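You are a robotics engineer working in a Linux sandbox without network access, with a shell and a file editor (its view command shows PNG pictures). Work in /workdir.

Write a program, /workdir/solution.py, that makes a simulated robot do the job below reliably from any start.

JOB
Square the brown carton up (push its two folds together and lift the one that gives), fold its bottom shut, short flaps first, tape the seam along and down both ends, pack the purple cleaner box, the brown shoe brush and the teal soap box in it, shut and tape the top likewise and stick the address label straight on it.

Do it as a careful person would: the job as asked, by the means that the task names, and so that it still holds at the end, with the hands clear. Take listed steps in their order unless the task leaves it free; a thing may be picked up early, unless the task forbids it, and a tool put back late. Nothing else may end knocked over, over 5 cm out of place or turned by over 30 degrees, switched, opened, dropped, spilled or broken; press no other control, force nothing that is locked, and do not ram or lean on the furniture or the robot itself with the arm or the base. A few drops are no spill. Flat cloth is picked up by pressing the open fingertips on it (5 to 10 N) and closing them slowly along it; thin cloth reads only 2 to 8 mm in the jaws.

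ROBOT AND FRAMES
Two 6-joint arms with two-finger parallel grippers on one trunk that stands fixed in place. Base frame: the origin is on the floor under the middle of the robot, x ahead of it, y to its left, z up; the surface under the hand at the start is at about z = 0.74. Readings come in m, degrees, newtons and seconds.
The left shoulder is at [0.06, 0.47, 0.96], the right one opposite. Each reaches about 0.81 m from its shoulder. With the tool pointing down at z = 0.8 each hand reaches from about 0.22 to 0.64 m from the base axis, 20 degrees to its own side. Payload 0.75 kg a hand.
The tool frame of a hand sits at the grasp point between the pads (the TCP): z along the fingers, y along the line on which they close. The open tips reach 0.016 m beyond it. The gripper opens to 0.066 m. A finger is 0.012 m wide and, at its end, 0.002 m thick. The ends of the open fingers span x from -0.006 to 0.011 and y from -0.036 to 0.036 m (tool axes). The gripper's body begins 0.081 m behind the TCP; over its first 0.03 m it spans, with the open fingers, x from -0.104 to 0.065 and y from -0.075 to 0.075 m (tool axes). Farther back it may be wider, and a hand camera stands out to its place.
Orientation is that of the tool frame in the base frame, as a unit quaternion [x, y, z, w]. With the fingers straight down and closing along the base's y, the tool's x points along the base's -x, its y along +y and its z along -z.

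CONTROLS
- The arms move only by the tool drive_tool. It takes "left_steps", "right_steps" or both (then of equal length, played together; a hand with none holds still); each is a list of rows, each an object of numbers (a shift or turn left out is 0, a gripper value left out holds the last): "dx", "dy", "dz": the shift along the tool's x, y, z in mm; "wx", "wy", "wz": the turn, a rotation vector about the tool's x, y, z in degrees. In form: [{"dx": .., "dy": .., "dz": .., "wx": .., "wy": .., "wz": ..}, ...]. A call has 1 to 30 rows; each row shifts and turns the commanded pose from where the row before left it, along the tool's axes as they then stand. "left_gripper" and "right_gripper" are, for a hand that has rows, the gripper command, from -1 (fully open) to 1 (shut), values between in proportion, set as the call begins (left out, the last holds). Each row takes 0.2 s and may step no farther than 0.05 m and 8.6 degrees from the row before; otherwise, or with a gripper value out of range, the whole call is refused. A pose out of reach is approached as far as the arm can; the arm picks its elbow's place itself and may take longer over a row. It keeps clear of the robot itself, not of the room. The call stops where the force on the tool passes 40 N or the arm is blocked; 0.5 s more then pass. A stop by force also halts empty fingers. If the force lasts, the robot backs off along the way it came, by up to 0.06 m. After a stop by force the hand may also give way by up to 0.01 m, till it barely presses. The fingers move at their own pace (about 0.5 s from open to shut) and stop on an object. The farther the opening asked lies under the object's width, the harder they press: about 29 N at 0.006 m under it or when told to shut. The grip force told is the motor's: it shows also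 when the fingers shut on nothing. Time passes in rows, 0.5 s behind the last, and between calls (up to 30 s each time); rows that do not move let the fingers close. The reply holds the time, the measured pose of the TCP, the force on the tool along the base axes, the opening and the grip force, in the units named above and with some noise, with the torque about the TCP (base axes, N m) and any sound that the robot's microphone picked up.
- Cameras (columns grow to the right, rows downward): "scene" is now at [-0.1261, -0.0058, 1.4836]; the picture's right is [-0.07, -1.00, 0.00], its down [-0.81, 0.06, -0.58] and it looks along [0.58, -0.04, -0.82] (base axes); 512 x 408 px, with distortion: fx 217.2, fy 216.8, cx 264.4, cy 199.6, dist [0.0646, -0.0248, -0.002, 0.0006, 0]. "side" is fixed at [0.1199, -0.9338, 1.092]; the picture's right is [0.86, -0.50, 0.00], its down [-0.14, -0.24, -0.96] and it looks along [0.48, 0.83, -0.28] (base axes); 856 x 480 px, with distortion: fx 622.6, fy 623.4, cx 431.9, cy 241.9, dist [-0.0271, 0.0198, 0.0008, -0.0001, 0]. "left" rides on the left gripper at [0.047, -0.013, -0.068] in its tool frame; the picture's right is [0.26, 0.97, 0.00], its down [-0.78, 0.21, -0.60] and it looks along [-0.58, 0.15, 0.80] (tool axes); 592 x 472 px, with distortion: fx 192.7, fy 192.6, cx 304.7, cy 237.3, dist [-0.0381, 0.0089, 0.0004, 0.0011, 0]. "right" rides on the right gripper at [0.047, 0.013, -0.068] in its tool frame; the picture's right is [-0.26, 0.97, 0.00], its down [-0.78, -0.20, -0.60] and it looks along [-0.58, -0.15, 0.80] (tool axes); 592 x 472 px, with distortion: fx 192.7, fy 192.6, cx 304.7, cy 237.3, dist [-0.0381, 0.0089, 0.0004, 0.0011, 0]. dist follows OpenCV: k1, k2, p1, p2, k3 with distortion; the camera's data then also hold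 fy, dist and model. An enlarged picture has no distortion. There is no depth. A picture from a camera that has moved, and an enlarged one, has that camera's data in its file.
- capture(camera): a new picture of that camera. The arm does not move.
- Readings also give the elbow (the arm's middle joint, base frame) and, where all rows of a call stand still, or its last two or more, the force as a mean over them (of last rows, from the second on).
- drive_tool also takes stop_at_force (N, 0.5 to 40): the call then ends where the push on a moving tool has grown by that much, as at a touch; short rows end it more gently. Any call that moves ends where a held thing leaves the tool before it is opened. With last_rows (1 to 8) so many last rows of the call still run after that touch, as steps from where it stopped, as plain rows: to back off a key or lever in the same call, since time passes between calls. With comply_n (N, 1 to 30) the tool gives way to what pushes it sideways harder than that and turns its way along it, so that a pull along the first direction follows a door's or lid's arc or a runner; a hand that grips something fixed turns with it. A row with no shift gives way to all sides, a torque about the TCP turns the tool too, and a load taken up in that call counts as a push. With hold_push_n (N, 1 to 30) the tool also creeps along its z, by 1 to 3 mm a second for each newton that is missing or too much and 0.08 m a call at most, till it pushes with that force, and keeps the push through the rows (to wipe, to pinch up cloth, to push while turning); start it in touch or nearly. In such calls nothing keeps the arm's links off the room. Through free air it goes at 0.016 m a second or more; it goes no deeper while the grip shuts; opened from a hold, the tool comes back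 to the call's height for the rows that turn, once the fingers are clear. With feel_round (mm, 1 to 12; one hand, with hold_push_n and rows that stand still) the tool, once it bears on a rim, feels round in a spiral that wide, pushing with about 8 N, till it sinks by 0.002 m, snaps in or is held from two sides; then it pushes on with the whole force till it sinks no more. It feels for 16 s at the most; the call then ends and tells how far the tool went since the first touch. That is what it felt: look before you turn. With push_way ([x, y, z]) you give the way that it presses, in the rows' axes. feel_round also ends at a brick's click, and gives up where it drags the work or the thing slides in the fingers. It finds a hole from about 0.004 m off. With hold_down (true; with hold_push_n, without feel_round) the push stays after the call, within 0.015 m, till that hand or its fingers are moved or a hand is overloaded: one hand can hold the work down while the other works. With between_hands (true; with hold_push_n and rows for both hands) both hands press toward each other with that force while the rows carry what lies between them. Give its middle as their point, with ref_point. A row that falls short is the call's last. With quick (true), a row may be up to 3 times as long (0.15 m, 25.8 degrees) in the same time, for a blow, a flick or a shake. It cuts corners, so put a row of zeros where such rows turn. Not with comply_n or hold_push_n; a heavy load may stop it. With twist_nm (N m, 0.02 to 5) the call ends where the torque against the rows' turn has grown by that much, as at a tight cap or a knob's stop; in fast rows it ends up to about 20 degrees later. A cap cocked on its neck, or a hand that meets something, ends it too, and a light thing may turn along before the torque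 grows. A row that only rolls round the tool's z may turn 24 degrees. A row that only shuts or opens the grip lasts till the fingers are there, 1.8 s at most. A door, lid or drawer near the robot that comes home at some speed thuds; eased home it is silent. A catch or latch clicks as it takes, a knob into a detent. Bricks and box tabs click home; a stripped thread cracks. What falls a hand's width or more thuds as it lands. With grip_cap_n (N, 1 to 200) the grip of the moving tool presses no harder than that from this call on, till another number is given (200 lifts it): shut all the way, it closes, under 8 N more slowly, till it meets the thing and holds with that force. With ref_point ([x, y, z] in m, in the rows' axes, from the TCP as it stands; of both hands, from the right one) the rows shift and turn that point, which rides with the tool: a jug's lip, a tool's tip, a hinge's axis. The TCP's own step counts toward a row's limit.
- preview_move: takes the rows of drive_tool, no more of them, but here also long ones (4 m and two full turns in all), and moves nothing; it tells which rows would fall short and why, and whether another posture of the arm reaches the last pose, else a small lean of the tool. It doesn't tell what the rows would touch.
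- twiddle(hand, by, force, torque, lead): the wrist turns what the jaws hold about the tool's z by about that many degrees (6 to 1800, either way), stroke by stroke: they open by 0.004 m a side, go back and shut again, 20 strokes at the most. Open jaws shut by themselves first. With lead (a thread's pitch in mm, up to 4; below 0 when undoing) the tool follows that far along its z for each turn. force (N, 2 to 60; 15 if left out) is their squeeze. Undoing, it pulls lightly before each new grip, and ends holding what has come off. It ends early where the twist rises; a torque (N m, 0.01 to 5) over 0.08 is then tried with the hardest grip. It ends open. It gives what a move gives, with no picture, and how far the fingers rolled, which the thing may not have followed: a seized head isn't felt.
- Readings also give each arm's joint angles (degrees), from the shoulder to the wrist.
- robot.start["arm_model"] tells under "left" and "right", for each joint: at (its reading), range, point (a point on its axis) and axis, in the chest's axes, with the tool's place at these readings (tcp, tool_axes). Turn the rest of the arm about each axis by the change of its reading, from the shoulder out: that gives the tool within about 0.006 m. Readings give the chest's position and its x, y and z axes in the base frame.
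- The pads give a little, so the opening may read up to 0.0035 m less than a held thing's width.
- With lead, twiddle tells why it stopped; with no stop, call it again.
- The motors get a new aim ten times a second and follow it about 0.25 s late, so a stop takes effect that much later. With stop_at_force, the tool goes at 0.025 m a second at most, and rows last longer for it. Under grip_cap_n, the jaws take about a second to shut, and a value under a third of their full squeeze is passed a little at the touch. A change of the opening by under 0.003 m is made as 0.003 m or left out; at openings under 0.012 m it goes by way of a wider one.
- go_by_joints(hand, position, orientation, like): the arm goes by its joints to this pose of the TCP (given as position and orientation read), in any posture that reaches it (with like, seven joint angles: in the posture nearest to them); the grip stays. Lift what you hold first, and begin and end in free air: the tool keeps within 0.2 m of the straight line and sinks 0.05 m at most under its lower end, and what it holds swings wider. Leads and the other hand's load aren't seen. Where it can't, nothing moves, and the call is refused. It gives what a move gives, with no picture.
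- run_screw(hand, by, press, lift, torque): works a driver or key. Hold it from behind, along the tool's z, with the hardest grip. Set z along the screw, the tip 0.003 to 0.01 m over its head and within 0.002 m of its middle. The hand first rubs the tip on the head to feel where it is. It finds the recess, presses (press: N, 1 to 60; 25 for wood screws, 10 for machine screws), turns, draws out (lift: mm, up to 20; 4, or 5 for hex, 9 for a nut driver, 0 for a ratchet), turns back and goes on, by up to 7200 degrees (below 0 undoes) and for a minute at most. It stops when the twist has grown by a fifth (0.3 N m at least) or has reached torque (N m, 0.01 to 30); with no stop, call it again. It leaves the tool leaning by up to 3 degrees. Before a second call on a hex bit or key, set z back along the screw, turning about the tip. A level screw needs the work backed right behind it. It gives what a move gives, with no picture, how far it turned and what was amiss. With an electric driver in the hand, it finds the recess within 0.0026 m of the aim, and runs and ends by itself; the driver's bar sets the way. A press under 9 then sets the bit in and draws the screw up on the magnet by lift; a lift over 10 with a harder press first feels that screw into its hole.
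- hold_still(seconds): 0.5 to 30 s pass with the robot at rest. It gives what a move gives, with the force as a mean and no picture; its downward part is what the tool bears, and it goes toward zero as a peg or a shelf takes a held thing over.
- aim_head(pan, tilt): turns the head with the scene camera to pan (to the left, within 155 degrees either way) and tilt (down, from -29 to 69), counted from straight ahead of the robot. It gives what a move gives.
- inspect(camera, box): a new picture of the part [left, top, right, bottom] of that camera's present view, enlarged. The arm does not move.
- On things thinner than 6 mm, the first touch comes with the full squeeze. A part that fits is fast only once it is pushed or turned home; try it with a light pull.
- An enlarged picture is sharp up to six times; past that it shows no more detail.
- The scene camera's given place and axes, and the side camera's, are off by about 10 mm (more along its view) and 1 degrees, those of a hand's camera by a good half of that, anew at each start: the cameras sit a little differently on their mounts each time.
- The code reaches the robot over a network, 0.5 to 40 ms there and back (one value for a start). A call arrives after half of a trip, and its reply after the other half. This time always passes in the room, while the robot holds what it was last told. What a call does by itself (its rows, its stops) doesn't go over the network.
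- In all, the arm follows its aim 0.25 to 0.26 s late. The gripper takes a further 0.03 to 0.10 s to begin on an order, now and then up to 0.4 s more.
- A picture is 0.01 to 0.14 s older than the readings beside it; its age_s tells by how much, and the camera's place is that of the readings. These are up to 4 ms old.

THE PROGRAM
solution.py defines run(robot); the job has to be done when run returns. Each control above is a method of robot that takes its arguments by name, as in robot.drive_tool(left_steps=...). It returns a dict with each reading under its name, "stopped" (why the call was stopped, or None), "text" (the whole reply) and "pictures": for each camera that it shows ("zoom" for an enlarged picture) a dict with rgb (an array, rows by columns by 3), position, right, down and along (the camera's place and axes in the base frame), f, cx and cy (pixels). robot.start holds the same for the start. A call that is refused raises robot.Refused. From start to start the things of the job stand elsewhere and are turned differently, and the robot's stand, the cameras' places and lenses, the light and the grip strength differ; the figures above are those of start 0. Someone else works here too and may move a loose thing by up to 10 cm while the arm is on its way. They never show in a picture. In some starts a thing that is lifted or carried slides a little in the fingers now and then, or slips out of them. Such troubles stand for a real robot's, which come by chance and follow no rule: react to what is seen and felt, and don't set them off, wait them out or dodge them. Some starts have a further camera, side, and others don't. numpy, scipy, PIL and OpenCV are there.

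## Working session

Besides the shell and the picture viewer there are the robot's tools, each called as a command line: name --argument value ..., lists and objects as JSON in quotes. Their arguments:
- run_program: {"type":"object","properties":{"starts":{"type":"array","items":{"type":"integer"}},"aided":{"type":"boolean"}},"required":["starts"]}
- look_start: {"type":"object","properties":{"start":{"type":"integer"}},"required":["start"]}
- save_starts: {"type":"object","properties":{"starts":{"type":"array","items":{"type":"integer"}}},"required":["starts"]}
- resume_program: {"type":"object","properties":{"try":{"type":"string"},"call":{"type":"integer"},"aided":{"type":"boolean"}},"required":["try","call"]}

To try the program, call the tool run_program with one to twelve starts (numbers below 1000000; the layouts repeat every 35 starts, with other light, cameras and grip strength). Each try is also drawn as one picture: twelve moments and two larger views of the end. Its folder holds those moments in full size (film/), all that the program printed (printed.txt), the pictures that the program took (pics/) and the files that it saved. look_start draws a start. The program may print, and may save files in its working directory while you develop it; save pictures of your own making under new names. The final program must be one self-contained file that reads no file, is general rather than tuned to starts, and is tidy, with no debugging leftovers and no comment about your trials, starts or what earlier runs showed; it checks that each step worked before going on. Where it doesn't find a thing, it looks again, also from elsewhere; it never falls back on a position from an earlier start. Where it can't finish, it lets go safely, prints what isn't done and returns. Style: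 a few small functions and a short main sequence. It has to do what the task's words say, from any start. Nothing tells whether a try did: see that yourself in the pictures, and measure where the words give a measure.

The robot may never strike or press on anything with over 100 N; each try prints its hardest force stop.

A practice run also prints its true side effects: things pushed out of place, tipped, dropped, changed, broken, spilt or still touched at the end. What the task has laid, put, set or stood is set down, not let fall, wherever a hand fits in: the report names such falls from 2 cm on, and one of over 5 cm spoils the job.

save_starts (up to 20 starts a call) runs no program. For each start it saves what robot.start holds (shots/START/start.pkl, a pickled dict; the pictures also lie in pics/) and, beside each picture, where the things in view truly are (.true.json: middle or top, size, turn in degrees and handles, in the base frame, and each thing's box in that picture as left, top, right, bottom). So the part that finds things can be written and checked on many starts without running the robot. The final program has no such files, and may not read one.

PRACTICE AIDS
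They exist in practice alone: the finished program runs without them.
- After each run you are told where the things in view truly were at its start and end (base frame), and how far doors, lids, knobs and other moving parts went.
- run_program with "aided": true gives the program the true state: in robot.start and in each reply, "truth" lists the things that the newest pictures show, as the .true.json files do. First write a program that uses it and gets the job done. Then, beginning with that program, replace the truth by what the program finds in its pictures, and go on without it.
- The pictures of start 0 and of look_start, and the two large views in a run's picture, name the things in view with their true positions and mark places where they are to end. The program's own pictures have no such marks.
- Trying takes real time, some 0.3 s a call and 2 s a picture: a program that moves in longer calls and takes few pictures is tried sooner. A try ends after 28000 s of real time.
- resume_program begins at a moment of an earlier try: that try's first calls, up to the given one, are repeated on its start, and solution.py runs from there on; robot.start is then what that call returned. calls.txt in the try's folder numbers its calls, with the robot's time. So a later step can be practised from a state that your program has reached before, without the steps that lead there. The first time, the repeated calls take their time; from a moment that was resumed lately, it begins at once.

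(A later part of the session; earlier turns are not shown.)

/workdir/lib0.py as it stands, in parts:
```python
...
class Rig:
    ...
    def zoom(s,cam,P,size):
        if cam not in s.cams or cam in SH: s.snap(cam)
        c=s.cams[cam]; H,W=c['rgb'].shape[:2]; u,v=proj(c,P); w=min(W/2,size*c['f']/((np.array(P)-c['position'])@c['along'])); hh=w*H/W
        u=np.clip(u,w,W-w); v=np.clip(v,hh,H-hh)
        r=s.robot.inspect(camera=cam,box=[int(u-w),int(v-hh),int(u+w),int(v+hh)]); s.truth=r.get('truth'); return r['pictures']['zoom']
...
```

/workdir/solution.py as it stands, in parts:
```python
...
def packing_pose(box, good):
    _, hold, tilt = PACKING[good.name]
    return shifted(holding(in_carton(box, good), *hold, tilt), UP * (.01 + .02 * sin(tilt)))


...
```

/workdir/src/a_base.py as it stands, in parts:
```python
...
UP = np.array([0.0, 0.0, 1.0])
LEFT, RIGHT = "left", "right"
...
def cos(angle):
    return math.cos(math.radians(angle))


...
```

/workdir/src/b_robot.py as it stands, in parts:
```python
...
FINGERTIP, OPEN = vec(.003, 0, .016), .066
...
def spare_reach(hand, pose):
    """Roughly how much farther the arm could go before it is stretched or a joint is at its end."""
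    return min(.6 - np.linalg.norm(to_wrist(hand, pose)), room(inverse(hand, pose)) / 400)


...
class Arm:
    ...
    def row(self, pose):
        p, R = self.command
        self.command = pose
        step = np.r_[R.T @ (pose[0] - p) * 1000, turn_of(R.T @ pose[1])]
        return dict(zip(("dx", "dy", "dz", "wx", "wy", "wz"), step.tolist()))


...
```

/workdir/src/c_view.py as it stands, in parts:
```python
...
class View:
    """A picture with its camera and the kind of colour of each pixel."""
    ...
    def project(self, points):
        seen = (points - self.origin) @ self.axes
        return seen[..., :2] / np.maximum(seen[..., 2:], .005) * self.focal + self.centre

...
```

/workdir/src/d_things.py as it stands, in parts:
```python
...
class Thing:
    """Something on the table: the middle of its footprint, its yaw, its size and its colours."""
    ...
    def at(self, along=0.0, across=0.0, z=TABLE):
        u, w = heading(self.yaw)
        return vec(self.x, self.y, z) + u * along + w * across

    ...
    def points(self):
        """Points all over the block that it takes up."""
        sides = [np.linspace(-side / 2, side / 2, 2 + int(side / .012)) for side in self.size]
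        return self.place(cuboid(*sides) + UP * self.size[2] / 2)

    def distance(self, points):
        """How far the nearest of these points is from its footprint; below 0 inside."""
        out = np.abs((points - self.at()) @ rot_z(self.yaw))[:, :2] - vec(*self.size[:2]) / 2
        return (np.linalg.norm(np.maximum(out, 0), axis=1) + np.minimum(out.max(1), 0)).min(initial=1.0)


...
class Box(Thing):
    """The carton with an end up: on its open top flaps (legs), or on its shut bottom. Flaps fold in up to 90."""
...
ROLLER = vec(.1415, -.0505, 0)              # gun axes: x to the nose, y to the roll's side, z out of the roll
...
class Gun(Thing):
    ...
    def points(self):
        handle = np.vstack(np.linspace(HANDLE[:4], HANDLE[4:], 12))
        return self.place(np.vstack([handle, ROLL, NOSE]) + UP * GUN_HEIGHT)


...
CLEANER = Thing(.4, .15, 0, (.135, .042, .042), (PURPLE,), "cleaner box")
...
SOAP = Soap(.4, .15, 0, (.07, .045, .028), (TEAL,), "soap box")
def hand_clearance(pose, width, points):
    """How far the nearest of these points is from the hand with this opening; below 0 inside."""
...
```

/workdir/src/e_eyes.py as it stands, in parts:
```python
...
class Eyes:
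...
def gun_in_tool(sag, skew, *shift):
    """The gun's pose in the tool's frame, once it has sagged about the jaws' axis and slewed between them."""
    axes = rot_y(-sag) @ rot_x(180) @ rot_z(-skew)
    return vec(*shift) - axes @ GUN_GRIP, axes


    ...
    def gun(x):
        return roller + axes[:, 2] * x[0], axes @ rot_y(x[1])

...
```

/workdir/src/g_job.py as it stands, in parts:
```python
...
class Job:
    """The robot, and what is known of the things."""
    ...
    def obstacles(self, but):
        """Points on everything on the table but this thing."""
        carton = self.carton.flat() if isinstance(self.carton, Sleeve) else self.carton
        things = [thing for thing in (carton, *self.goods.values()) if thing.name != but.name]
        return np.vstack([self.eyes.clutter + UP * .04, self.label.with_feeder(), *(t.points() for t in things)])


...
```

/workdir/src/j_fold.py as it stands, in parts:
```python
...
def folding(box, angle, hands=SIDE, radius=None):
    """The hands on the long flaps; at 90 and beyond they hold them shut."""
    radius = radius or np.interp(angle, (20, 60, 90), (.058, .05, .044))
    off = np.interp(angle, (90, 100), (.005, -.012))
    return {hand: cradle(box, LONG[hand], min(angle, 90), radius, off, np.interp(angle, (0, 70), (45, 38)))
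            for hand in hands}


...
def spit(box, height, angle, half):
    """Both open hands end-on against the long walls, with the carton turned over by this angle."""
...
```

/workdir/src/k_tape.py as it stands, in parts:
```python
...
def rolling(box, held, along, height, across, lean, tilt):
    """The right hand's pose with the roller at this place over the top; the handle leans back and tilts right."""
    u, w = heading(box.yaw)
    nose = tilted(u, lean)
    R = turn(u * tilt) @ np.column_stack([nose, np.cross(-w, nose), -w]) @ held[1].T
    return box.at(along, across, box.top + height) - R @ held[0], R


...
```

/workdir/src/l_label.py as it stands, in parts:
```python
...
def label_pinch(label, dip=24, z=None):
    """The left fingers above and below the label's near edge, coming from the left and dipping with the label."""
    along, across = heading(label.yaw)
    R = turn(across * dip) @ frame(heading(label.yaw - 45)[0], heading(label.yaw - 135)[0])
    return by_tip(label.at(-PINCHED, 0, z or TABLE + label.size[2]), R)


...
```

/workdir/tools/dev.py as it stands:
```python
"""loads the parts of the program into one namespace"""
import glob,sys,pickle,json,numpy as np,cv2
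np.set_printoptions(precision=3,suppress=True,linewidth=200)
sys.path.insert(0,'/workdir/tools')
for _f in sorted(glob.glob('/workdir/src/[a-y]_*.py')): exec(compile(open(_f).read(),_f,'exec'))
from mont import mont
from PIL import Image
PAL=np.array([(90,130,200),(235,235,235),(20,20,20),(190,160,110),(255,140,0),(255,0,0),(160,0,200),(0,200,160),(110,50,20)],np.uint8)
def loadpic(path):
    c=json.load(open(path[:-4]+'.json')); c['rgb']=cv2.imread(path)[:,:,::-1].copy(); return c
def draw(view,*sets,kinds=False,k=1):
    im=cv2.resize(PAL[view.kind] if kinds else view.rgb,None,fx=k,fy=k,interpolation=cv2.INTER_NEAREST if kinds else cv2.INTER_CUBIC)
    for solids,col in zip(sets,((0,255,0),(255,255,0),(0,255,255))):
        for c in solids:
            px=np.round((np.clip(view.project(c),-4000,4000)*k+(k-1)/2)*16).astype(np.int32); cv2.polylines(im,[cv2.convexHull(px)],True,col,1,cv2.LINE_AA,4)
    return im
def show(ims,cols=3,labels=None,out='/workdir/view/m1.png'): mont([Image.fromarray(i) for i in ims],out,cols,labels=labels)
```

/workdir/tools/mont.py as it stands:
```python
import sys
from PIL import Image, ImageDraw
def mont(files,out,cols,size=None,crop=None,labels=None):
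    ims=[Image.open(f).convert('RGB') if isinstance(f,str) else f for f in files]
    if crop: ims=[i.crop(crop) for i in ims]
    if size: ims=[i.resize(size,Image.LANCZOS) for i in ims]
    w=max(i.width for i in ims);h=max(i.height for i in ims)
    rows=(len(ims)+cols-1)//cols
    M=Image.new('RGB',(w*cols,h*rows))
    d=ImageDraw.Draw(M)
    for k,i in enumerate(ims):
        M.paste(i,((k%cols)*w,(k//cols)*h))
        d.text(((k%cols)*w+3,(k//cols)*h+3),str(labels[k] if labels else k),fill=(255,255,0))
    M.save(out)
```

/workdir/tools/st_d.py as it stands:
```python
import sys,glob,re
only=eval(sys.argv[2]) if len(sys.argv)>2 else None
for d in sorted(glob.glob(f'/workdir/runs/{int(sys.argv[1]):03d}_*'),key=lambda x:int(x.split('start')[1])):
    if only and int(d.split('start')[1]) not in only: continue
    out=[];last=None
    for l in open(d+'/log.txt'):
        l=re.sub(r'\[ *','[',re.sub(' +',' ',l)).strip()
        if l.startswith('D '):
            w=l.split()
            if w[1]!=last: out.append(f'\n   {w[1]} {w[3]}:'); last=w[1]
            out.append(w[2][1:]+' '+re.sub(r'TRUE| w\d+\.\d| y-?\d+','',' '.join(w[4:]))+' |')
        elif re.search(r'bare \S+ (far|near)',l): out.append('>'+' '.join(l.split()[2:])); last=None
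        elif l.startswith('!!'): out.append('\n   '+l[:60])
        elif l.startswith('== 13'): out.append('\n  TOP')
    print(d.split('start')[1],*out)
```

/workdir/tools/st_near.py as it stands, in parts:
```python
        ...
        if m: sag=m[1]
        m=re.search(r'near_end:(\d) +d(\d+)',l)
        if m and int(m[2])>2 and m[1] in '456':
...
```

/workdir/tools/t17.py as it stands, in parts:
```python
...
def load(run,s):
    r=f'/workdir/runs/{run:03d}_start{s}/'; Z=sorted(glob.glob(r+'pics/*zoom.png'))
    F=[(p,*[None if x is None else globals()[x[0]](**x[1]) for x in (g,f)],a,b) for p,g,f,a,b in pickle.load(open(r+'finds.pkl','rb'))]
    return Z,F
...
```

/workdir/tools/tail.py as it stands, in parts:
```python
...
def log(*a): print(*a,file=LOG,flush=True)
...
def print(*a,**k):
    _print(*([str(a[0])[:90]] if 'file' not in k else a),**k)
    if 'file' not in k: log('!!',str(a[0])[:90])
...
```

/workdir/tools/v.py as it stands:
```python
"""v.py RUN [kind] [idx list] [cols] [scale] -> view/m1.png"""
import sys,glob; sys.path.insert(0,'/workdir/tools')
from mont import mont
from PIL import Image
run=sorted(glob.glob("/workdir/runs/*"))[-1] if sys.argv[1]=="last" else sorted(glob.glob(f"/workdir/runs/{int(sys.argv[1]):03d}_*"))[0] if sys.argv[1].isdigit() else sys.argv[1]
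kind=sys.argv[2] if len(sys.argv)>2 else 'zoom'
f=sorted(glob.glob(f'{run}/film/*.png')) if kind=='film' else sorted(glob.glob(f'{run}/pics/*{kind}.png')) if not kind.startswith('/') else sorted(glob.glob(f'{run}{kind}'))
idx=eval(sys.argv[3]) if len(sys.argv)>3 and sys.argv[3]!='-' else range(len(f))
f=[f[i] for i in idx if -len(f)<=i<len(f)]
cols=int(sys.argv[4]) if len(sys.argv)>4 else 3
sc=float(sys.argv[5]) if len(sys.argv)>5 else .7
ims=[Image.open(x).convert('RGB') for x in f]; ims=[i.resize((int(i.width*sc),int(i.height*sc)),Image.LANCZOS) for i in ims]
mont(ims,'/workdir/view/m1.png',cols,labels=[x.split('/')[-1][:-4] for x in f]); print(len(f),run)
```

```bash
cd /workdir/tools; for s in 2002 2005; do echo "--- $s"; awk '/^== 13/{p=1} p&&/near_end/{q=1} q{print} q&&/^!!/{exit}' ../runs/097_start$s/log.txt | grep -v "^ *[0-9]* .* d1  R" | sed -E 's/ +/ /g; s/\[ /[/g; s/out of reach, approached as far as the arm can//; s/near_end://; s/ None//;s/roller.*//; s/\(row.*short/short/' | cut -c1-110 | head -48; done
```

```text
--- 2002
 523 735.6 1 d20 R[4 -5 -5] w22 F2 
 gun cap36 sag48 skew2 
 line pic118 [-117 25 16] 9 > [-114 9 16] 5
 526 737.0 1 d2 R[5 -6 -6] w22 F12 
 529 739.7 2 d4 R[-2 -1 -1] w22 F13 
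 530 741.1 3 d4 R[-2 3 10] w22 F6 
 gun cap37 sag46 skew-1 
 line pic119 [-141 19 -11] 0 > [-141 4 -8] -4
 533 742.4 3 d2 R[-1 4 12] w22 F14 
 536 745.5 3 d5 R[-12 2 1] w23 F16 heard: rip 
 537 746.4 3 d2 R[-11 2 1] w22 F17 
 538 747.7 3 d4 R[10 0 -2] w23 F16 
D near h-31 sag42 d9 w22.9 R > w22.3 R
 539 748.6 3 d2 R[8 2 5] w23 F12 
 gun cap38 sag41 skew-4 
 line pic120 [-129 8 -25] -2 > [-129 5 -25] -2
 542 750.0 3 d2 R[8 2 7] w23 F11 
 545 752.4 3 d2 L[7 -11 30] w66 F17 
 546 753.3 3 d2 R[3 -1 0] w30 F21 
 549 756.3 3 d5 R[-21 1 9] w26 F5 
 gun cap39 sag44 skew-11 
 line pic121 [-122 35 -18] 4 > [-121 25 -16] 2
 552 757.9 3 d3 R[-15 6 8] w32 F16 
 gun cap40 sag43 skew-15 
 line pic122 [-121 36 -18] 3 > [-120 26 -16] 1
 555 759.3 3 d2 R[-14 7 17] w32 F22 
 gun cap41 sag42 skew-16 
 line pic123 [-122 38 -21] 3 > [-122 33 -20] 3
 558 760.9 3 d3 R[-14 8 21] w34 F22 
 559 762.4 3 d5 R[-1 3 7] w42 F22 
D near h-44 sag42 d17 w32.2 > w33.9 
 560 763.3 3 d2 R[-5 1 1] w42 F16 
 gun cap42 sag27 skew-18 
 line pic124 [-153 -43 -19] -14 > [-147 -11 -28] -4
 563 764.7 3 d2 R[-11 -2 7] w42 F10 
 566 767.8 3 d5 R[-16 4 6] w38 F23 
 gun cap43 sag21 skew-21 
 line pic125 [-141 -37 -19] -16 > [-137 -20 -23] -8
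 569 769.5 3 d4 R[-17 6 12] w33 F23 
 gun cap44 sag9 skew-17 
 line pic126 [-143 -56 -27] -22 > [-137 -38 -34] -18
 572 771.4 3 d4 R[-14 3 4] w28 F18 
 gun cap45 sag1 skew-15 
 line pic127 [-132 -36 -34] -16 > [-128 -17 -41] -9
 575 773.0 3 d3 R[-9 1 6] w26 F16 
 gun cap46 sag7 skew-12 
 line pic128 [-127 50 -27] -6 > [-129 -8 -17] -10
 578 775.2 3 d5 R[-10 2 9] w26 F19 
--- 2005
 775 969.5 1 d19 R[4 0 -4] w22 F3 
 gun cap83 sag46 skew0 
 line pic171 [-110 9 33] 3 > [-109 0 33] -1
 778 970.9 1 d2 R[5 -2 -2] w22 F21 
 781 973.8 2 d5 R[-2 -2 -3] w22 F15 
 782 975.2 3 d4 R[-5 1 1] w22 F9 
 gun cap84 sag45 skew-2 
 line pic172 [-137 16 -6] 1 > [-136 -1 -1] -4
 785 976.6 3 d2 R[3 3 8] w22 F14 
 788 979.5 3 d5 R[-14 2 1] w23 F17 
 gun cap85 sag38 skew-7 
 line pic173 [-131 9 -12] -1 > [-131 -1 -9] -5
 791 981.3 3 d3 R[-16 4 9] w23 F16 
 gun cap86 sag37 skew-9 
 line pic174 [-127 23 -10] 2 > [-126 4 -5] -5
 794 982.8 3 d2 R[-15 4 10] w24 F17 heard: rip 
 795 983.7 3 d2 R[-15 4 10] w23 F15 
 796 985.2 3 d5 R[5 1 2] w25 F17 
D near h-31 sag30 d17 w23.5 R > w23.4 R
 797 986.2 3 d2 R[1 1 6] w26 F10 
 gun cap87 sag22 skew-12 
 line pic175 [-139 -16 -3] -9 > [-138 -7 -6] -6
 800 987.5 3 d2 R[-3 1 8] w28 F13 
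 803 990.5 3 d5 R[-20 4 5] w28 F19 
 gun cap88 sag12 skew-16 
 line pic176 [-132 -20 -8] -13 > [-130 -7 -13] -7
 806 992.0 3 d3 R[-16 5 9] w28 F16 
 gun cap89 sag-0 skew-14 
 line pic177 [-147 -44 -18] -20 > [-135 -3 -34] -8
 809 993.5 3 d3 R[-15 4 7] w26 F18 
 gun cap90 sag-0 skew-14 
 line pic178 [-132 -25 -16] -16 > [-129 -13 -21] -11
 812 995.1 3 d3 R[-13 4 9] w25 F16 
 gun cap91 sag-9 skew-12 
 line pic179 [-131 -28 -24] -17 > [-129 -17 -28] -13
!! seal_top: the right arm does not reach
```

```bash
cd /workdir/tools; python v.py ../runs/097_start2002 zoom "[119,120,121,124]" 2 .9
```

```text
4 ../runs/097_start2002
```

View /workdir/view/m1.png

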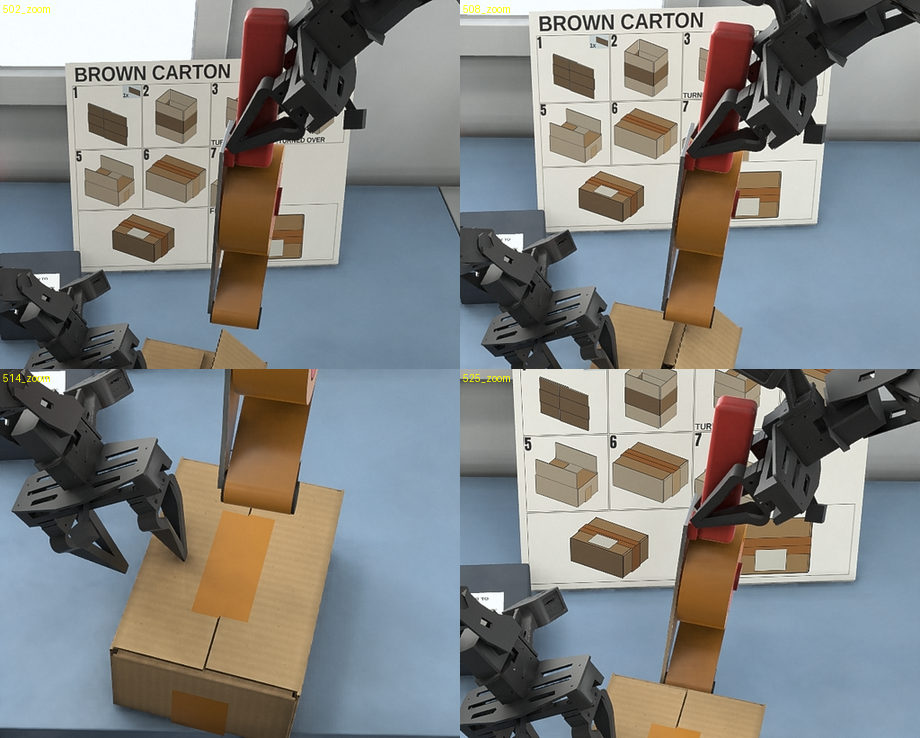

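View /workdir/start0/pics/000_side.png

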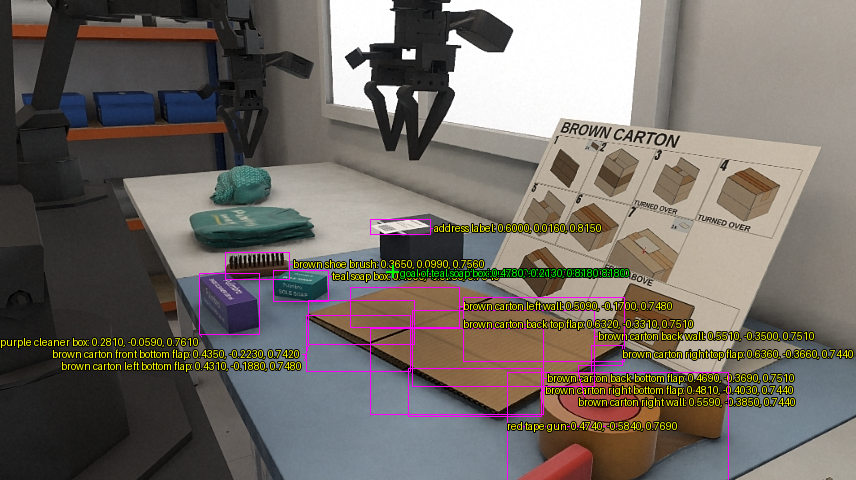

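```bash
cd /workdir/tools; cat > /tmp/t11.py <<'E'
from dev import *
from PIL import Image
S=pickle.load(open('/workdir/shots/0/start.pkl','rb')); P=S['pictures']
ims=[]
for c,box in(('scene',(130,200,400,408)),('side',(0,200,330,480))):
    im=P[c]['rgb'].astype(float); im=(255*(im/255)**.5).astype(np.uint8).copy(); v=View(P[c])
    for (x,z),col in (((.17,.83),(255,0,0)),((.19,.80),(0,255,0))):
        for p in v.project(np.array([(x,y,z) for y in np.arange(-.6,.6,.05)])): cv2.circle(im,tuple(np.int32(p)),1,col,-1)
    im=im[box[1]:box[3],box[0]:box[2]]; ims.append(cv2.resize(im,None,fx=2,fy=2))
show(ims,2)
E
PYTHONPATH=.:$PYTHONPATH python /tmp/t11.py; ls ../runs/097_start2002/pics/*zoom.png | wc -l; grep -c "pic" ../runs/097_start2002/log.txt; grep -n "END" ../runs/097_start2002/log.txt | cut -c1-50;  grep "pic" ../runs/097_start2002/log.txt | tail -1
```

```text
208
186
1043:END 1029 1358.2 -
     line pic206 [-124   -4  -20] -11 > [-125  -13  -18] -13 None
```

View /workdir/view/m1.png

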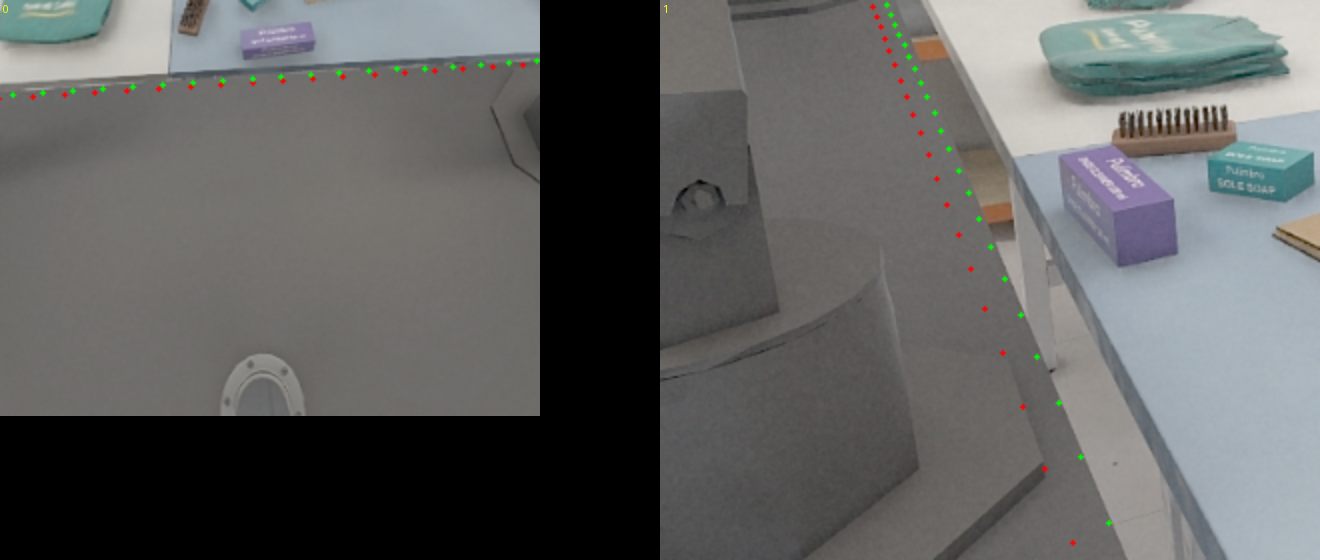

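```bash
cd /workdir/tools; python st_d.py 97 | grep -v "far sag\|park\|pack" | awk '/^[0-9]/{print; t=0} /TOP/{t=1} t&&/near sag/&&n[$0]++<1' | cut -c1-150 | awk '/^[0-9]/{c=0} c++<2'; for s in 2004 2010 2029 31; do echo "--- $s $(awk '/^== 13/{p=1} p' ../runs/097_start$s/log.txt | grep -m1 "far_end:5" | awk '{print $5,$6,$7}')";  awk '/^== 13/{p=1} p&&/near_end/{q=1} q&&/tear_off/{exit} q&&/gun cap/{printf "%s,%s ",$3,$4} q&&/ near_end/{match($0,/w[0-9]+/); printf "%s ",substr($0,RSTART+1,2)}' ../runs/097_start$s/log.txt; echo; done; P=$(ls ../runs/097_start2004/pics/*zoom.png); python - <<'E'
import pickle,glob
from dev import *
d='/workdir/runs/097_start2004'; F=pickle.load(open(d+'/finds.pkl','rb')); P=sorted(glob.glob(d+'/pics/*zoom.png'))
i=[p for p,g,f,a,b in F if g[0]=='Gun'][0]
L=open(d+'/log.txt').read().split('== 13')[1].split('near_end:1')[-1]; import re
k=[int(x) for x in re.findall(r'line pic(\d+)',L)]
show([loadpic(P[j])['rgb'] for j in [i]+k[:3]],2)
E
```

```text
31 
   near sag34: -31 d9 R > R | -44 d17 > | -16 d25 > R | >far ### >near ###
33 
   near sag39: -31 d13 R > R | -44 d21 > | 
1998 
   near sag40: -31 d9 R > R | -44 d17 > | 
2000 
   near sag38: -31 d9 R > R | 
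2002 
   near sag42: -31 d9 R > R | -44 d17 > | -44 d25 > | 
2004 
   near sag34: -31 d17 R > R | -44 d25 > | -44 d25 > R | -16 d25 R > R | >far ### >near ###
2005 
   near sag30: -31 d17 R > R | 
2007 
   near sag41: -31 d9 R > R | -44 d17 > | 
2010 
   near sag39: -31 d21 R > R | -44 d25 > | -44 d25 > RR | -16 d25 > R | >far ### >near ###
2029 
   near sag39: -31 d9 R > R | -44 d17 > | -44 d25 > R | -16 d25 > | -16 d25 > | >far ### >near ###
--- 2004 (0.353 -0.066 -18)
22 sag42,skew1 22 22 22 22 sag39,skew1 22 22 22 22 sag37,skew-3 22 sag34,skew-3 22 22 23 24 sag32,skew-7 25 25 27 27 sag28,skew-16 29 sag9,skew-12 29 sag16,skew-16 29 sag9,skew-14 28 sag8,skew-13 28 30 30 sag-2,skew-10 29 28 28 28 sag4,skew-15 28 sag1,skew-15 28 sag-1,skew-13 27 sag-2,skew-13 25 sag-3,skew-11 24 26 26 sag-18,skew-2 24 22 21 20 sag-1,skew-2 19 sag-5,skew1 19 sag-4,skew1 19 sag-3,skew1 19 20 19 
--- 2010 (0.360 -0.043 -19)
22 sag47,skew-1 22 22 22 22 22 sag47,skew-1 22 22 22 22 sag46,skew-2 22 sag46,skew-2 22 sag44,skew-2 22 22 22 22 sag41,skew-6 23 24 25 25 sag38,skew-13 26 sag37,skew-15 26 sag37,skew-14 26 sag37,skew-14 26 sag37,skew-14 27 29 29 sag26,skew-16 31 31 31 66 31 66 29 66 26 sag23,skew-15 25 sag19,skew-13 23 sag15,skew-11 22 sag13,skew-8 22 sag13,skew-6 22 22 22 sag16,skew-8 22 22 23 23 sag18,skew-10 23 sag19,skew-9 22 sag21,skew-7 22 sag27,skew-7 22 sag31,skew-4 22 22 
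--- 2029 (0.356 -0.083 -23)
22 sag42,skew0 22 22 22 22 22 sag38,skew3 22 22 22 22 22 22 22 sag39,skew2 22 22 22 22 sag43,skew-1 22 sag45,skew-0 22 sag44,skew2 22 22 22 sag45,skew0 22 22 22 22 sag43,skew-2 22 sag46,skew-3 22 sag48,skew-2 22 sag48,skew-2 22 sag44,skew-0 22 23 23 sag43,skew-2 22 22 22 22 sag45,skew1 22 sag44,skew3 22 sag44,skew5 23 sag40,skew8 23 sag42,skew8 23 23 23 sag44,skew7 23 23 23 23 sag44,skew7 23 sag44,skew6 23 sag44,skew6 23 sag45,skew6 23 sag42,skew8 23 23 
--- 31 (0.383 -0.044 -15)
22 sag37,skew0 22 22 22 22 sag40,skew-1 22 22 22 22 22 22 22 sag38,skew-2 22 22 22 22 sag30,skew-5 22 sag27,skew-6 22 sag25,skew-5 22 22 22 sag30,skew-7 23 23 23 22 sag35,skew-5 22 sag38,skew-2 22 sag39,skew-0 22 sag41,skew2 22 sag41,skew6 22 22 
```

View /workdir/view/m1.png

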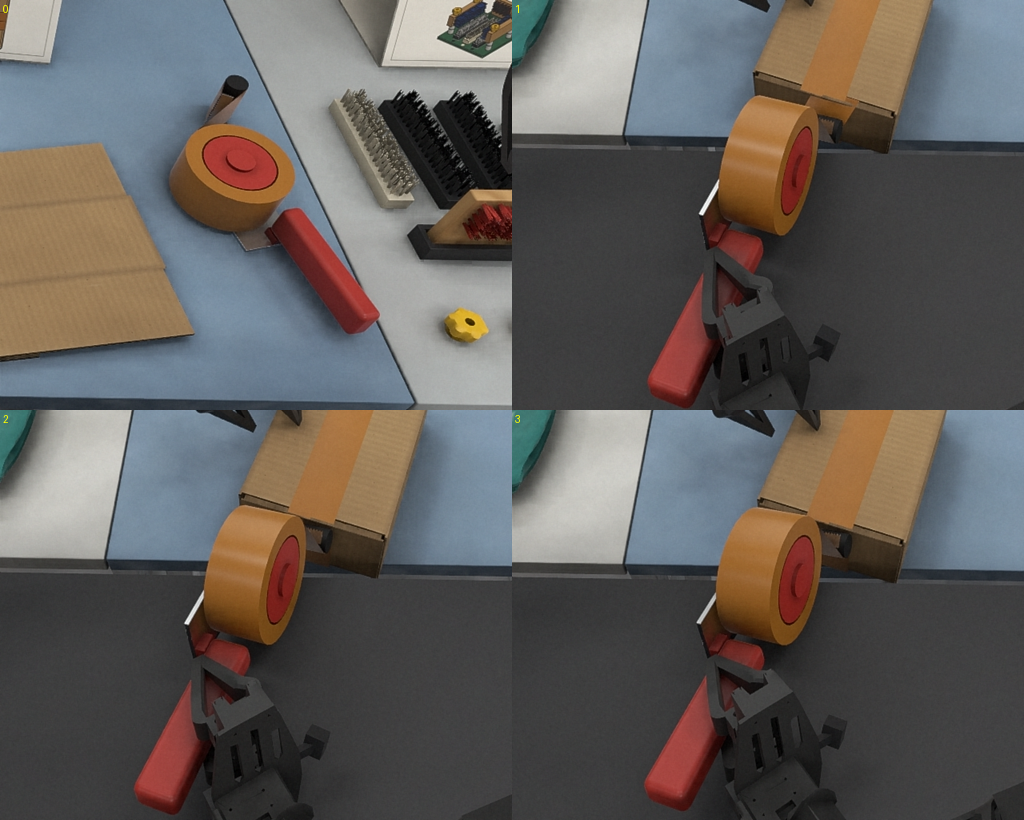

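```bash
cd /workdir; cat src/j_fold.py
```

```text
# ------------------------------------------------------------------ folding, turning and opening the flaps

SHORT, LONG = {LEFT: "near", RIGHT: "far"}, {LEFT: "left", RIGHT: "right"}


def cradle(box, flap, angle, radius, off, tilt):
    """The upper of two open fingers on a flap; the lower one is outside the wall."""
    point, inward = box.on_flap(flap, angle, radius, off)
    x = np.cross(UP, inward)
    return by_tip(point - (inward * cos(tilt) + UP * sin(tilt)) * OPEN / 2, frame(tilted(inward, tilt), -x * np.sign(x[0])))


def outward(box, waypoint, by, flaps=LONG):
    """A waypoint with each hand shifted away from its flap's side of the carton."""
    return {hand: shifted(pose, -box.on_flap(flaps[hand], 0, 0, 0)[1] * by) for hand, pose in waypoint.items()}


def creasing(box, angle):
    radius, off, tilt = (np.interp(angle, (0, 60, 90, 120, 152), values) for values in (
        (.052, .045, .042, .045, .054), (.005, .005, .001, -.003, -.014), (40, 37, 35, 31, 27)))
    return both(lambda hand: cradle(box, SHORT[hand], angle, radius, off, tilt))


def crease_bottom(job):
    """Folds both short flaps far into the carton at once, so that they stay shut and it does not tip."""
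    rig = job.rig
    rig.move(outward(job.carton, rig.poses(), .05, SHORT), jaws=dict.fromkeys(SIDE, OPEN))
    box = job.approach(job.carton, lambda b: raised(outward(b, creasing(b, -15), .025, SHORT), .06))
    rig.move(creasing(box, -15), settle=True)
    rig.move(*(creasing(box, angle) for angle in np.linspace(0, 152, 9)), step=.015)
    jammed = max(map(rig.lag, SIDE)) > .03
    rig.wait(9)
    out = creasing(box, 90)
    rig.move(creasing(box, 130), creasing(box, 100), raised(out, .03), raised(outward(box, out, .04, SHORT), .14),
             step=.03)
    job.find_carton(replace(box, near=95, far=95))
    if jammed:
        raise Failed("the short flaps did not fold in")


def on_long_flaps(box):
    """Both hands pinching the upright long flaps from above."""
    u = heading(box.yaw)[0]
    return {LEFT: by_tip(box.at(-.05, .077, box.middle + .096), frame(tilted(u, 32), -u)),
            RIGHT: by_tip(box.at(.05, -.077, box.middle + .096), frame(-UP, u))}


def turn_to_work(job):
    """Carries the carton to the work spot and turns its seam to where the gun can follow it."""
    rig, spot = job.rig, work_spot(job, legs=True)
    if job.find_carton().is_at(spot, .015, 7):
        return
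    box = job.approach(job.carton, lambda b: raised(on_long_flaps(b), .06), jaws=dict.fromkeys(SIDE, .04), settle=True)
    rig.move(on_long_flaps(box), step=.02, settle=True)
    rig.take(SIDE, .001, .014)
    job.put_back = lambda: rig.move(raised(rig.poses(), -.015), step=.006)
    rig.move(*(raised(on_long_flaps(box.toward(spot, part)), .018) for part in np.linspace(0, 1, 8)), step=.025,
             settle=True)
    rig.move(raised(on_long_flaps(spot), .001), step=.006)
    job.put_back = None
    rig.grip(dict.fromkeys(SIDE, .04))
    rig.move(raised(on_long_flaps(spot), .06), step=.025)
    if not job.find_carton(box.toward(spot, 1)).is_at(spot, .025, 10):
        raise Failed("the carton is not at the work spot")


def folding(box, angle, hands=SIDE, radius=None):
    """The hands on the long flaps; at 90 and beyond they hold them shut."""
    radius = radius or np.interp(angle, (20, 60, 90), (.058, .05, .044))
    off = np.interp(angle, (90, 100), (.005, -.012))
    return {hand: cradle(box, LONG[hand], min(angle, 90), radius, off, np.interp(angle, (0, 70), (45, 38)))
            for hand in hands}


def holding_down(box):
    """The left hand keeping its flap shut, and the carton from sliding."""
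    return pushing(folding(box, 91, [LEFT], .034), -17 * UP)


def hold_shut(job, box):
    """Presses both long flaps shut; then the left hand makes room for the gun, and the right one leaves."""
    rig = job.rig
    rig.move(folding(box, 75), folding(box, 90), folding(box, 100), step=.01)
    if max(map(rig.lag, SIDE)) > .026:
        raise Failed("the long flaps do not shut")
    rig.wait(5)
    rig.move(holding_down(box), step=.006)
    rig.move(folding(box, 70, [RIGHT]), folding(box, 30, [RIGHT], .09), backed(folding(box, 30, [RIGHT], .09), .06))
    job.find_carton(replace(box, near=90, far=90, left=90, right=50))


def shut_long_flaps(job):
    """Folds the long flaps over short ones that stay down by themselves."""
    rig = job.rig
    rig.move(outward(job.carton, rig.poses(), .05), jaws=dict.fromkeys(SIDE, OPEN))
    box = job.approach(job.carton, lambda b: folding(b, -30, radius=.15))
    rig.move(folding(box, -18), settle=True)
    rig.move(*(folding(box, angle) for angle in (5, 20, 40, 60)), step=.013)
    hold_shut(job, box)


def spit(box, height, angle, half):
    """Both open hands end-on against the long walls, with the carton turned over by this angle."""
    w = heading(box.yaw)[1]
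    middle = box.at(z=TABLE + height) - turn(-w * angle) @ UP * .016

    def pose(hand):
        x = turn(-w * (angle + 15 * SIDE[hand])) @ UP
        lean = 11 * x[2]
        return by_tip(middle + SIDE[hand] * w * half, frame(-SIDE[hand] * w * cos(lean) - x * sin(lean), x))

    return both(pose)


def squeezing(box, height, angle):
    w, touching = heading(box.yaw)[1], spit(box, height, angle, .079)
    return both(lambda hand: pushing(touching, -SIDE[hand] * w * 15)[hand])


def turn_over(job):
    """Squeezes the carton between the hands and rolls it onto its taped bottom."""
    if not job.carton.legs:
        return
    rig, spot, height = job.rig, work_spot(job, legs=False), job.carton.middle - TABLE
    box = job.approach(job.carton, lambda b: spit(b, height + .1, 0, .115), jaws=dict.fromkeys(SIDE, OPEN))
    rig.move(spit(box, height, 0, .1), settle=True)
    rig.move(squeezing(box, height, 0), step=.006)
    angles = np.linspace(0, 180, 13)
    heights = np.interp(angles, (0, 25, 110, 145, 180), (.145, .195, .195, .16, .09))
    rig.move(*(squeezing(box.toward(spot, min(1, angle / 70)), height, angle) for angle, height in zip(angles, heights)),
             step=.02)
    job.carton = spot
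    with suppress(Stopped):
        rig.move(squeezing(spot, .072, 180), step=.015)
        rig.move(squeezing(spot, .056, 180), step=.004)
    rig.move(spit(spot, .056, 180, .092), spit(spot, .13, 180, .098), spit(spot, .2, 180, .12), step=.025)
    job.find_carton(spot)


def spreading(box, angle):
    def pose(hand):
        point, inward = box.on_flap(LONG[hand], angle, .05, np.interp(angle, (-50, 0), (-.006, -.036)))
        return by_tip(point - SIDE[hand] * heading(box.yaw)[0] * .02, frame(tilted(inward, 20), inward))

    return both(pose)


def open_top(job):
    """Bends both long top flaps outward, to let the hand in."""
    rig = job.rig
    box = job.approach(job.carton, lambda b: raised(spreading(b, 0), .07), jaws=dict.fromkeys(SIDE, 0))
    rig.move(spreading(box, 0), settle=True)
    rig.move(*(spreading(box, angle) for angle in np.linspace(0, -95, 8)), step=.018)
    rig.wait(3)
    rig.move(spreading(box, -60), raised(spreading(box, -50), .12))
    rig.swing({RIGHT: (vec(.3, box.y - .3, 1.0), DOWN)})
    box = job.find_carton(replace(box, left=-45, right=-45))
    if max(box.left, box.right) > -25:
        raise Failed("the long flaps did not stay open")


def on_short_flaps(box, angle):
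    """The shut fingers on the short top flaps, each hand leaning to its own side."""
    w, off = heading(box.yaw)[1], np.interp(angle, (60, 115), (.005, -.002))

    def pose(hand, tilt, off):
        point, inward = box.on_flap(SHORT[hand], angle, .052, off)
        x = SIDE[hand] * w
        return leaning(hand, by_tip(point, frame(tilted(inward, tilt) * cos(20) - x * sin(20), x)))

    return {LEFT: pose(LEFT, np.interp(angle, (0, 90), (35, 28)), off),
            RIGHT: pose(RIGHT, 0, off + np.interp(angle, (0, 60), (.008, 0)))}


def crease_top(job):
    rig = job.rig
    box = job.approach(job.carton, lambda b: raised(outward(b, on_short_flaps(b, -15), .02, SHORT), .06),
                       jaws=dict.fromkeys(SIDE, 0))
    rig.move(on_short_flaps(box, -15), settle=True)
    rig.move(*(on_short_flaps(box, angle) for angle in np.linspace(0, 115, 7)), step=.015)
    rig.wait(6)
    rig.move(on_short_flaps(box, 90), raised(on_short_flaps(box, 80), .06), step=.03)
    box = job.find_carton(replace(box, near=68, far=68))
    if min(box.near, box.far) < 35:
        raise Failed("the short flaps did not fold in")


def wedge(box):
    """The open right hand holding both short top flaps down: one with its far tip, one with its near finger."""
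    u, w = heading(box.yaw)
    R = turn(u * 8) @ frame(tilted(u, 28), w)
    pose = by_tip(box.at(.055, -.025, box.middle + .044) - R[:, 1] * np.sign(R[:, 1] @ u) * OPEN / 2, R)
    return {RIGHT: rolled_within(RIGHT, pose, -163, 0)}


def shut_top(job):
    """Folds the left long flap over the short ones while they are held down, then the right one."""
    rig, box = job.rig, job.find_carton()
    if box.left > 0:
        return shut_long_flaps(job)
    rig.move(outward(box, outward(box, raised(rig.poses(), .02), .04), .02, SHORT))
    rig.swing(folding(box, -55, [LEFT], .17), jaws={LEFT: OPEN})
    box = job.approach(box, lambda b: raised(wedge(b), .07), jaws={RIGHT: OPEN})
    rig.move(folding(box, -72, [LEFT], .11) | raised(wedge(box), .04), settle=True)
    rig.move(raised(wedge(box), -.006), step=.008)
    rig.move(*(folding(box, angle, [LEFT]) for angle in (-60, -40, -20, 0, 20, 40, 55)), step=.016)
    rig.move(*(outward(box, backed(wedge(box), back), out) for back, out in ((.06, .01), (.13, .05))), step=.025)
    rig.swing(folding(box, -45, [RIGHT], .17))
    rig.move(folding(box, -72, [RIGHT], .11))
    rig.move(*(folding(box, angle, [RIGHT]) for angle in (-60, -40, -20, 0, 20, 40, 55)), step=.02)
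    hold_shut(job, box)
```

```bash
cd /workdir/tools; cat > lay.py <<'E'
"""job states before turn_over, one for each layout that was run"""
from dev import *
import types
def unpack_state(o):
    if isinstance(o,tuple) and len(o)==3 and isinstance(o[0],str) and o[0]=='T': return globals()[o[1]](**o[2])
    if isinstance(o,dict): return {k:unpack_state(v) for k,v in o.items()}
    return o
def jobs(number=7):
    out={}
    for d in sorted(glob.glob('/workdir/runs/08[56]_*')+glob.glob('/workdir/runs/09[3-9]_*')):
        try: x=[k for k in pickle.load(open(d+'/states.pkl','rb')) if k['number']==number][0]
        except (IndexError,FileNotFoundError): continue
        job=Job.__new__(Job); vars(job).update(unpack_state(x['job']))
        job.eyes=types.SimpleNamespace(clutter=x['eyes'][3] if len(x['eyes'])>3 else job.clutter-UP*.04); out[int(d.split('start')[1])%35]=job
    return dict(sorted(out.items()))
E
cat > /tmp/t12.py <<'E'
from lay import *
held = gun_in_tool(40, 0, 0, 0, .006); held = held[0] + held[1] @ ROLLER, held[1]
def parts(job,box,obstacles,pack):
    turning = spit(box, .054, 180, .08)
    sr=lambda h,ps:min(spare_reach(h,p) for p in ps)
    m=dict(fold=sr(LEFT,[folding(box,100)[LEFT]]),gun=sr(RIGHT,[rolling(box, held, .126, -.02, 0, -4, 0), rolling(box, held, -.14, .02, 0, 68, 0)]),
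       box=box.distance(obstacles)-.005,lane=Thing(*box.at(.135)[:2], box.yaw, (.1, .08, 0)).distance(obstacles),pinch=hand_clearance(label_pinch(job.label), .03, box.points()))
    if pack: m|=dict(turn=sr(LEFT,[turning[LEFT], spit(box, .195, 90, .066)[LEFT]]),pack=sr(LEFT,[packing_pose(box, g) for g in (CLEANER, SOAP)]),hands=min(hand_clearance(p, OPEN, obstacles) for p in turning.values()))
    return m
J=jobs(); print(len(J))
for L,job in J.items():
    if job.edge>.3: continue
    ob=np.vstack([job.obstacles(job.carton), job.gun.points()]); ob=ob[(np.abs(ob[:,1])<.3)]; row=[]
    for pack in (True,False):
        best=max(((min(m.values()),min(m,key=m.get),b) for y in np.arange(-.15,.04,.02) for yaw in range(-12,-45,-4) for b in [Box(.195+.2335*cos(yaw),y,yaw,legs=False)] for m in [parts(job,b,ob,pack)]),key=lambda k:k[0])
        row.append(f"| m{best[0]*1000:.0f} {best[1]} {best[2].x:.3f} {best[2].y:.2f} {best[2].yaw}")
    print(L,'%.2f lab %.2f %.2f'%(job.edge,job.label.x,job.label.y),*row)
E
PYTHONPATH=.:$PYTHONPATH python /tmp/t12.py
```

```text
35
0 0.24 lab 0.60 0.01 | m13 turn 0.401 -0.05 -28 | m29 box 0.414 -0.09 -20
1 0.24 lab 0.56 0.18 | m1 hands 0.423 -0.05 -12 | m54 fold 0.408 -0.01 -24
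2 0.24 lab 0.51 0.15 | m-16 hands 0.419 0.03 -16 | m50 box 0.401 -0.01 -28
3 0.24 lab 0.55 0.05 | m-8 hands 0.419 -0.07 -16 | m32 fold 0.423 -0.11 -12
4 0.24 lab 0.55 0.05 | m-7 box 0.384 -0.01 -36 | m31 box 0.423 -0.11 -12
5 0.24 lab 0.59 0.17 | m11 hands 0.414 -0.05 -20 | m54 fold 0.408 -0.01 -24
7 0.24 lab 0.57 0.12 | m3 hands 0.423 -0.05 -12 | m48 fold 0.408 -0.03 -24
8 0.25 lab 0.56 0.18 | m2 hands 0.423 -0.05 -12 | m54 fold 0.408 -0.01 -24
9 0.24 lab 0.54 0.04 | m-9 hands 0.408 -0.05 -24 | m25 fold 0.419 -0.11 -16
10 0.24 lab 0.53 0.08 | m-10 hands 0.423 -0.05 -12 | m35 fold 0.419 -0.09 -16
11 0.24 lab 0.56 0.19 | m6 hands 0.423 -0.05 -12 | m54 fold 0.408 -0.01 -24
12 0.29 lab 0.59 0.12 | m7 hands 0.423 -0.05 -12 | m50 fold 0.401 -0.01 -28
13 0.25 lab 0.56 0.06 | m-0 hands 0.423 -0.05 -12 | m35 fold 0.419 -0.09 -16
14 0.24 lab 0.58 -0.01 | m2 box 0.401 -0.07 -28 | m15 fold 0.384 -0.07 -36
15 0.24 lab 0.57 0.19 | m11 hands 0.423 -0.05 -12 | m54 fold 0.408 -0.01 -24
16 0.24 lab 0.54 0.03 | m-11 hands 0.384 -0.03 -36 | m20 box 0.419 -0.11 -16
17 0.24 lab 0.55 0.14 | m-4 hands 0.423 -0.03 -12 | m48 fold 0.408 -0.03 -24
18 0.23 lab 0.54 0.15 | m-8 hands 0.423 -0.01 -12 | m54 fold 0.408 -0.01 -24
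19 0.24 lab 0.53 0.03 | m-12 hands 0.414 -0.07 -20 | m21 box 0.419 -0.11 -16
20 0.24 lab 0.55 0.04 | m-6 hands 0.419 -0.07 -16 | m27 box 0.423 -0.11 -12
21 0.25 lab 0.55 0.14 | m-1 hands 0.423 -0.05 -12 | m54 fold 0.408 -0.01 -24
22 0.25 lab 0.55 0.01 | m-7 hands 0.393 -0.07 -32 | m20 fold 0.423 -0.13 -12
23 0.24 lab 0.54 0.10 | m-8 hands 0.423 -0.05 -12 | m43 box 0.414 -0.05 -20
24 0.29 lab 0.59 0.13 | m9 hands 0.423 -0.05 -12 | m54 fold 0.408 -0.01 -24
25 0.23 lab 0.53 0.07 | m-10 hands 0.423 -0.05 -12 | m35 fold 0.419 -0.09 -16
26 0.29 lab 0.60 0.16 | m13 pack 0.423 -0.05 -12 | m54 fold 0.408 -0.01 -24
27 0.24 lab 0.56 0.18 | m4 hands 0.423 -0.05 -12 | m54 fold 0.408 -0.01 -24
28 0.29 lab 0.58 0.03 | m8 hands 0.408 -0.05 -24 | m28 fold 0.401 -0.07 -28
29 0.28 lab 0.56 0.03 | m-4 hands 0.384 -0.03 -36 | m25 fold 0.419 -0.11 -16
30 0.23 lab 0.53 0.02 | m-13 hands 0.384 -0.05 -36 | m20 fold 0.423 -0.13 -12
31 0.28 lab 0.59 0.04 | m16 turn 0.393 -0.01 -32 | m32 fold 0.423 -0.11 -12
32 0.29 lab 0.61 0.06 | m23 box 0.414 -0.03 -20 | m41 box 0.408 -0.05 -24
33 0.24 lab 0.54 0.08 | m-9 hands 0.423 -0.05 -12 | m35 fold 0.419 -0.09 -16
34 0.25 lab 0.57 -0.01 | m-5 turn 0.393 -0.07 -32 | m8 fold 0.393 -0.09 -32
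```

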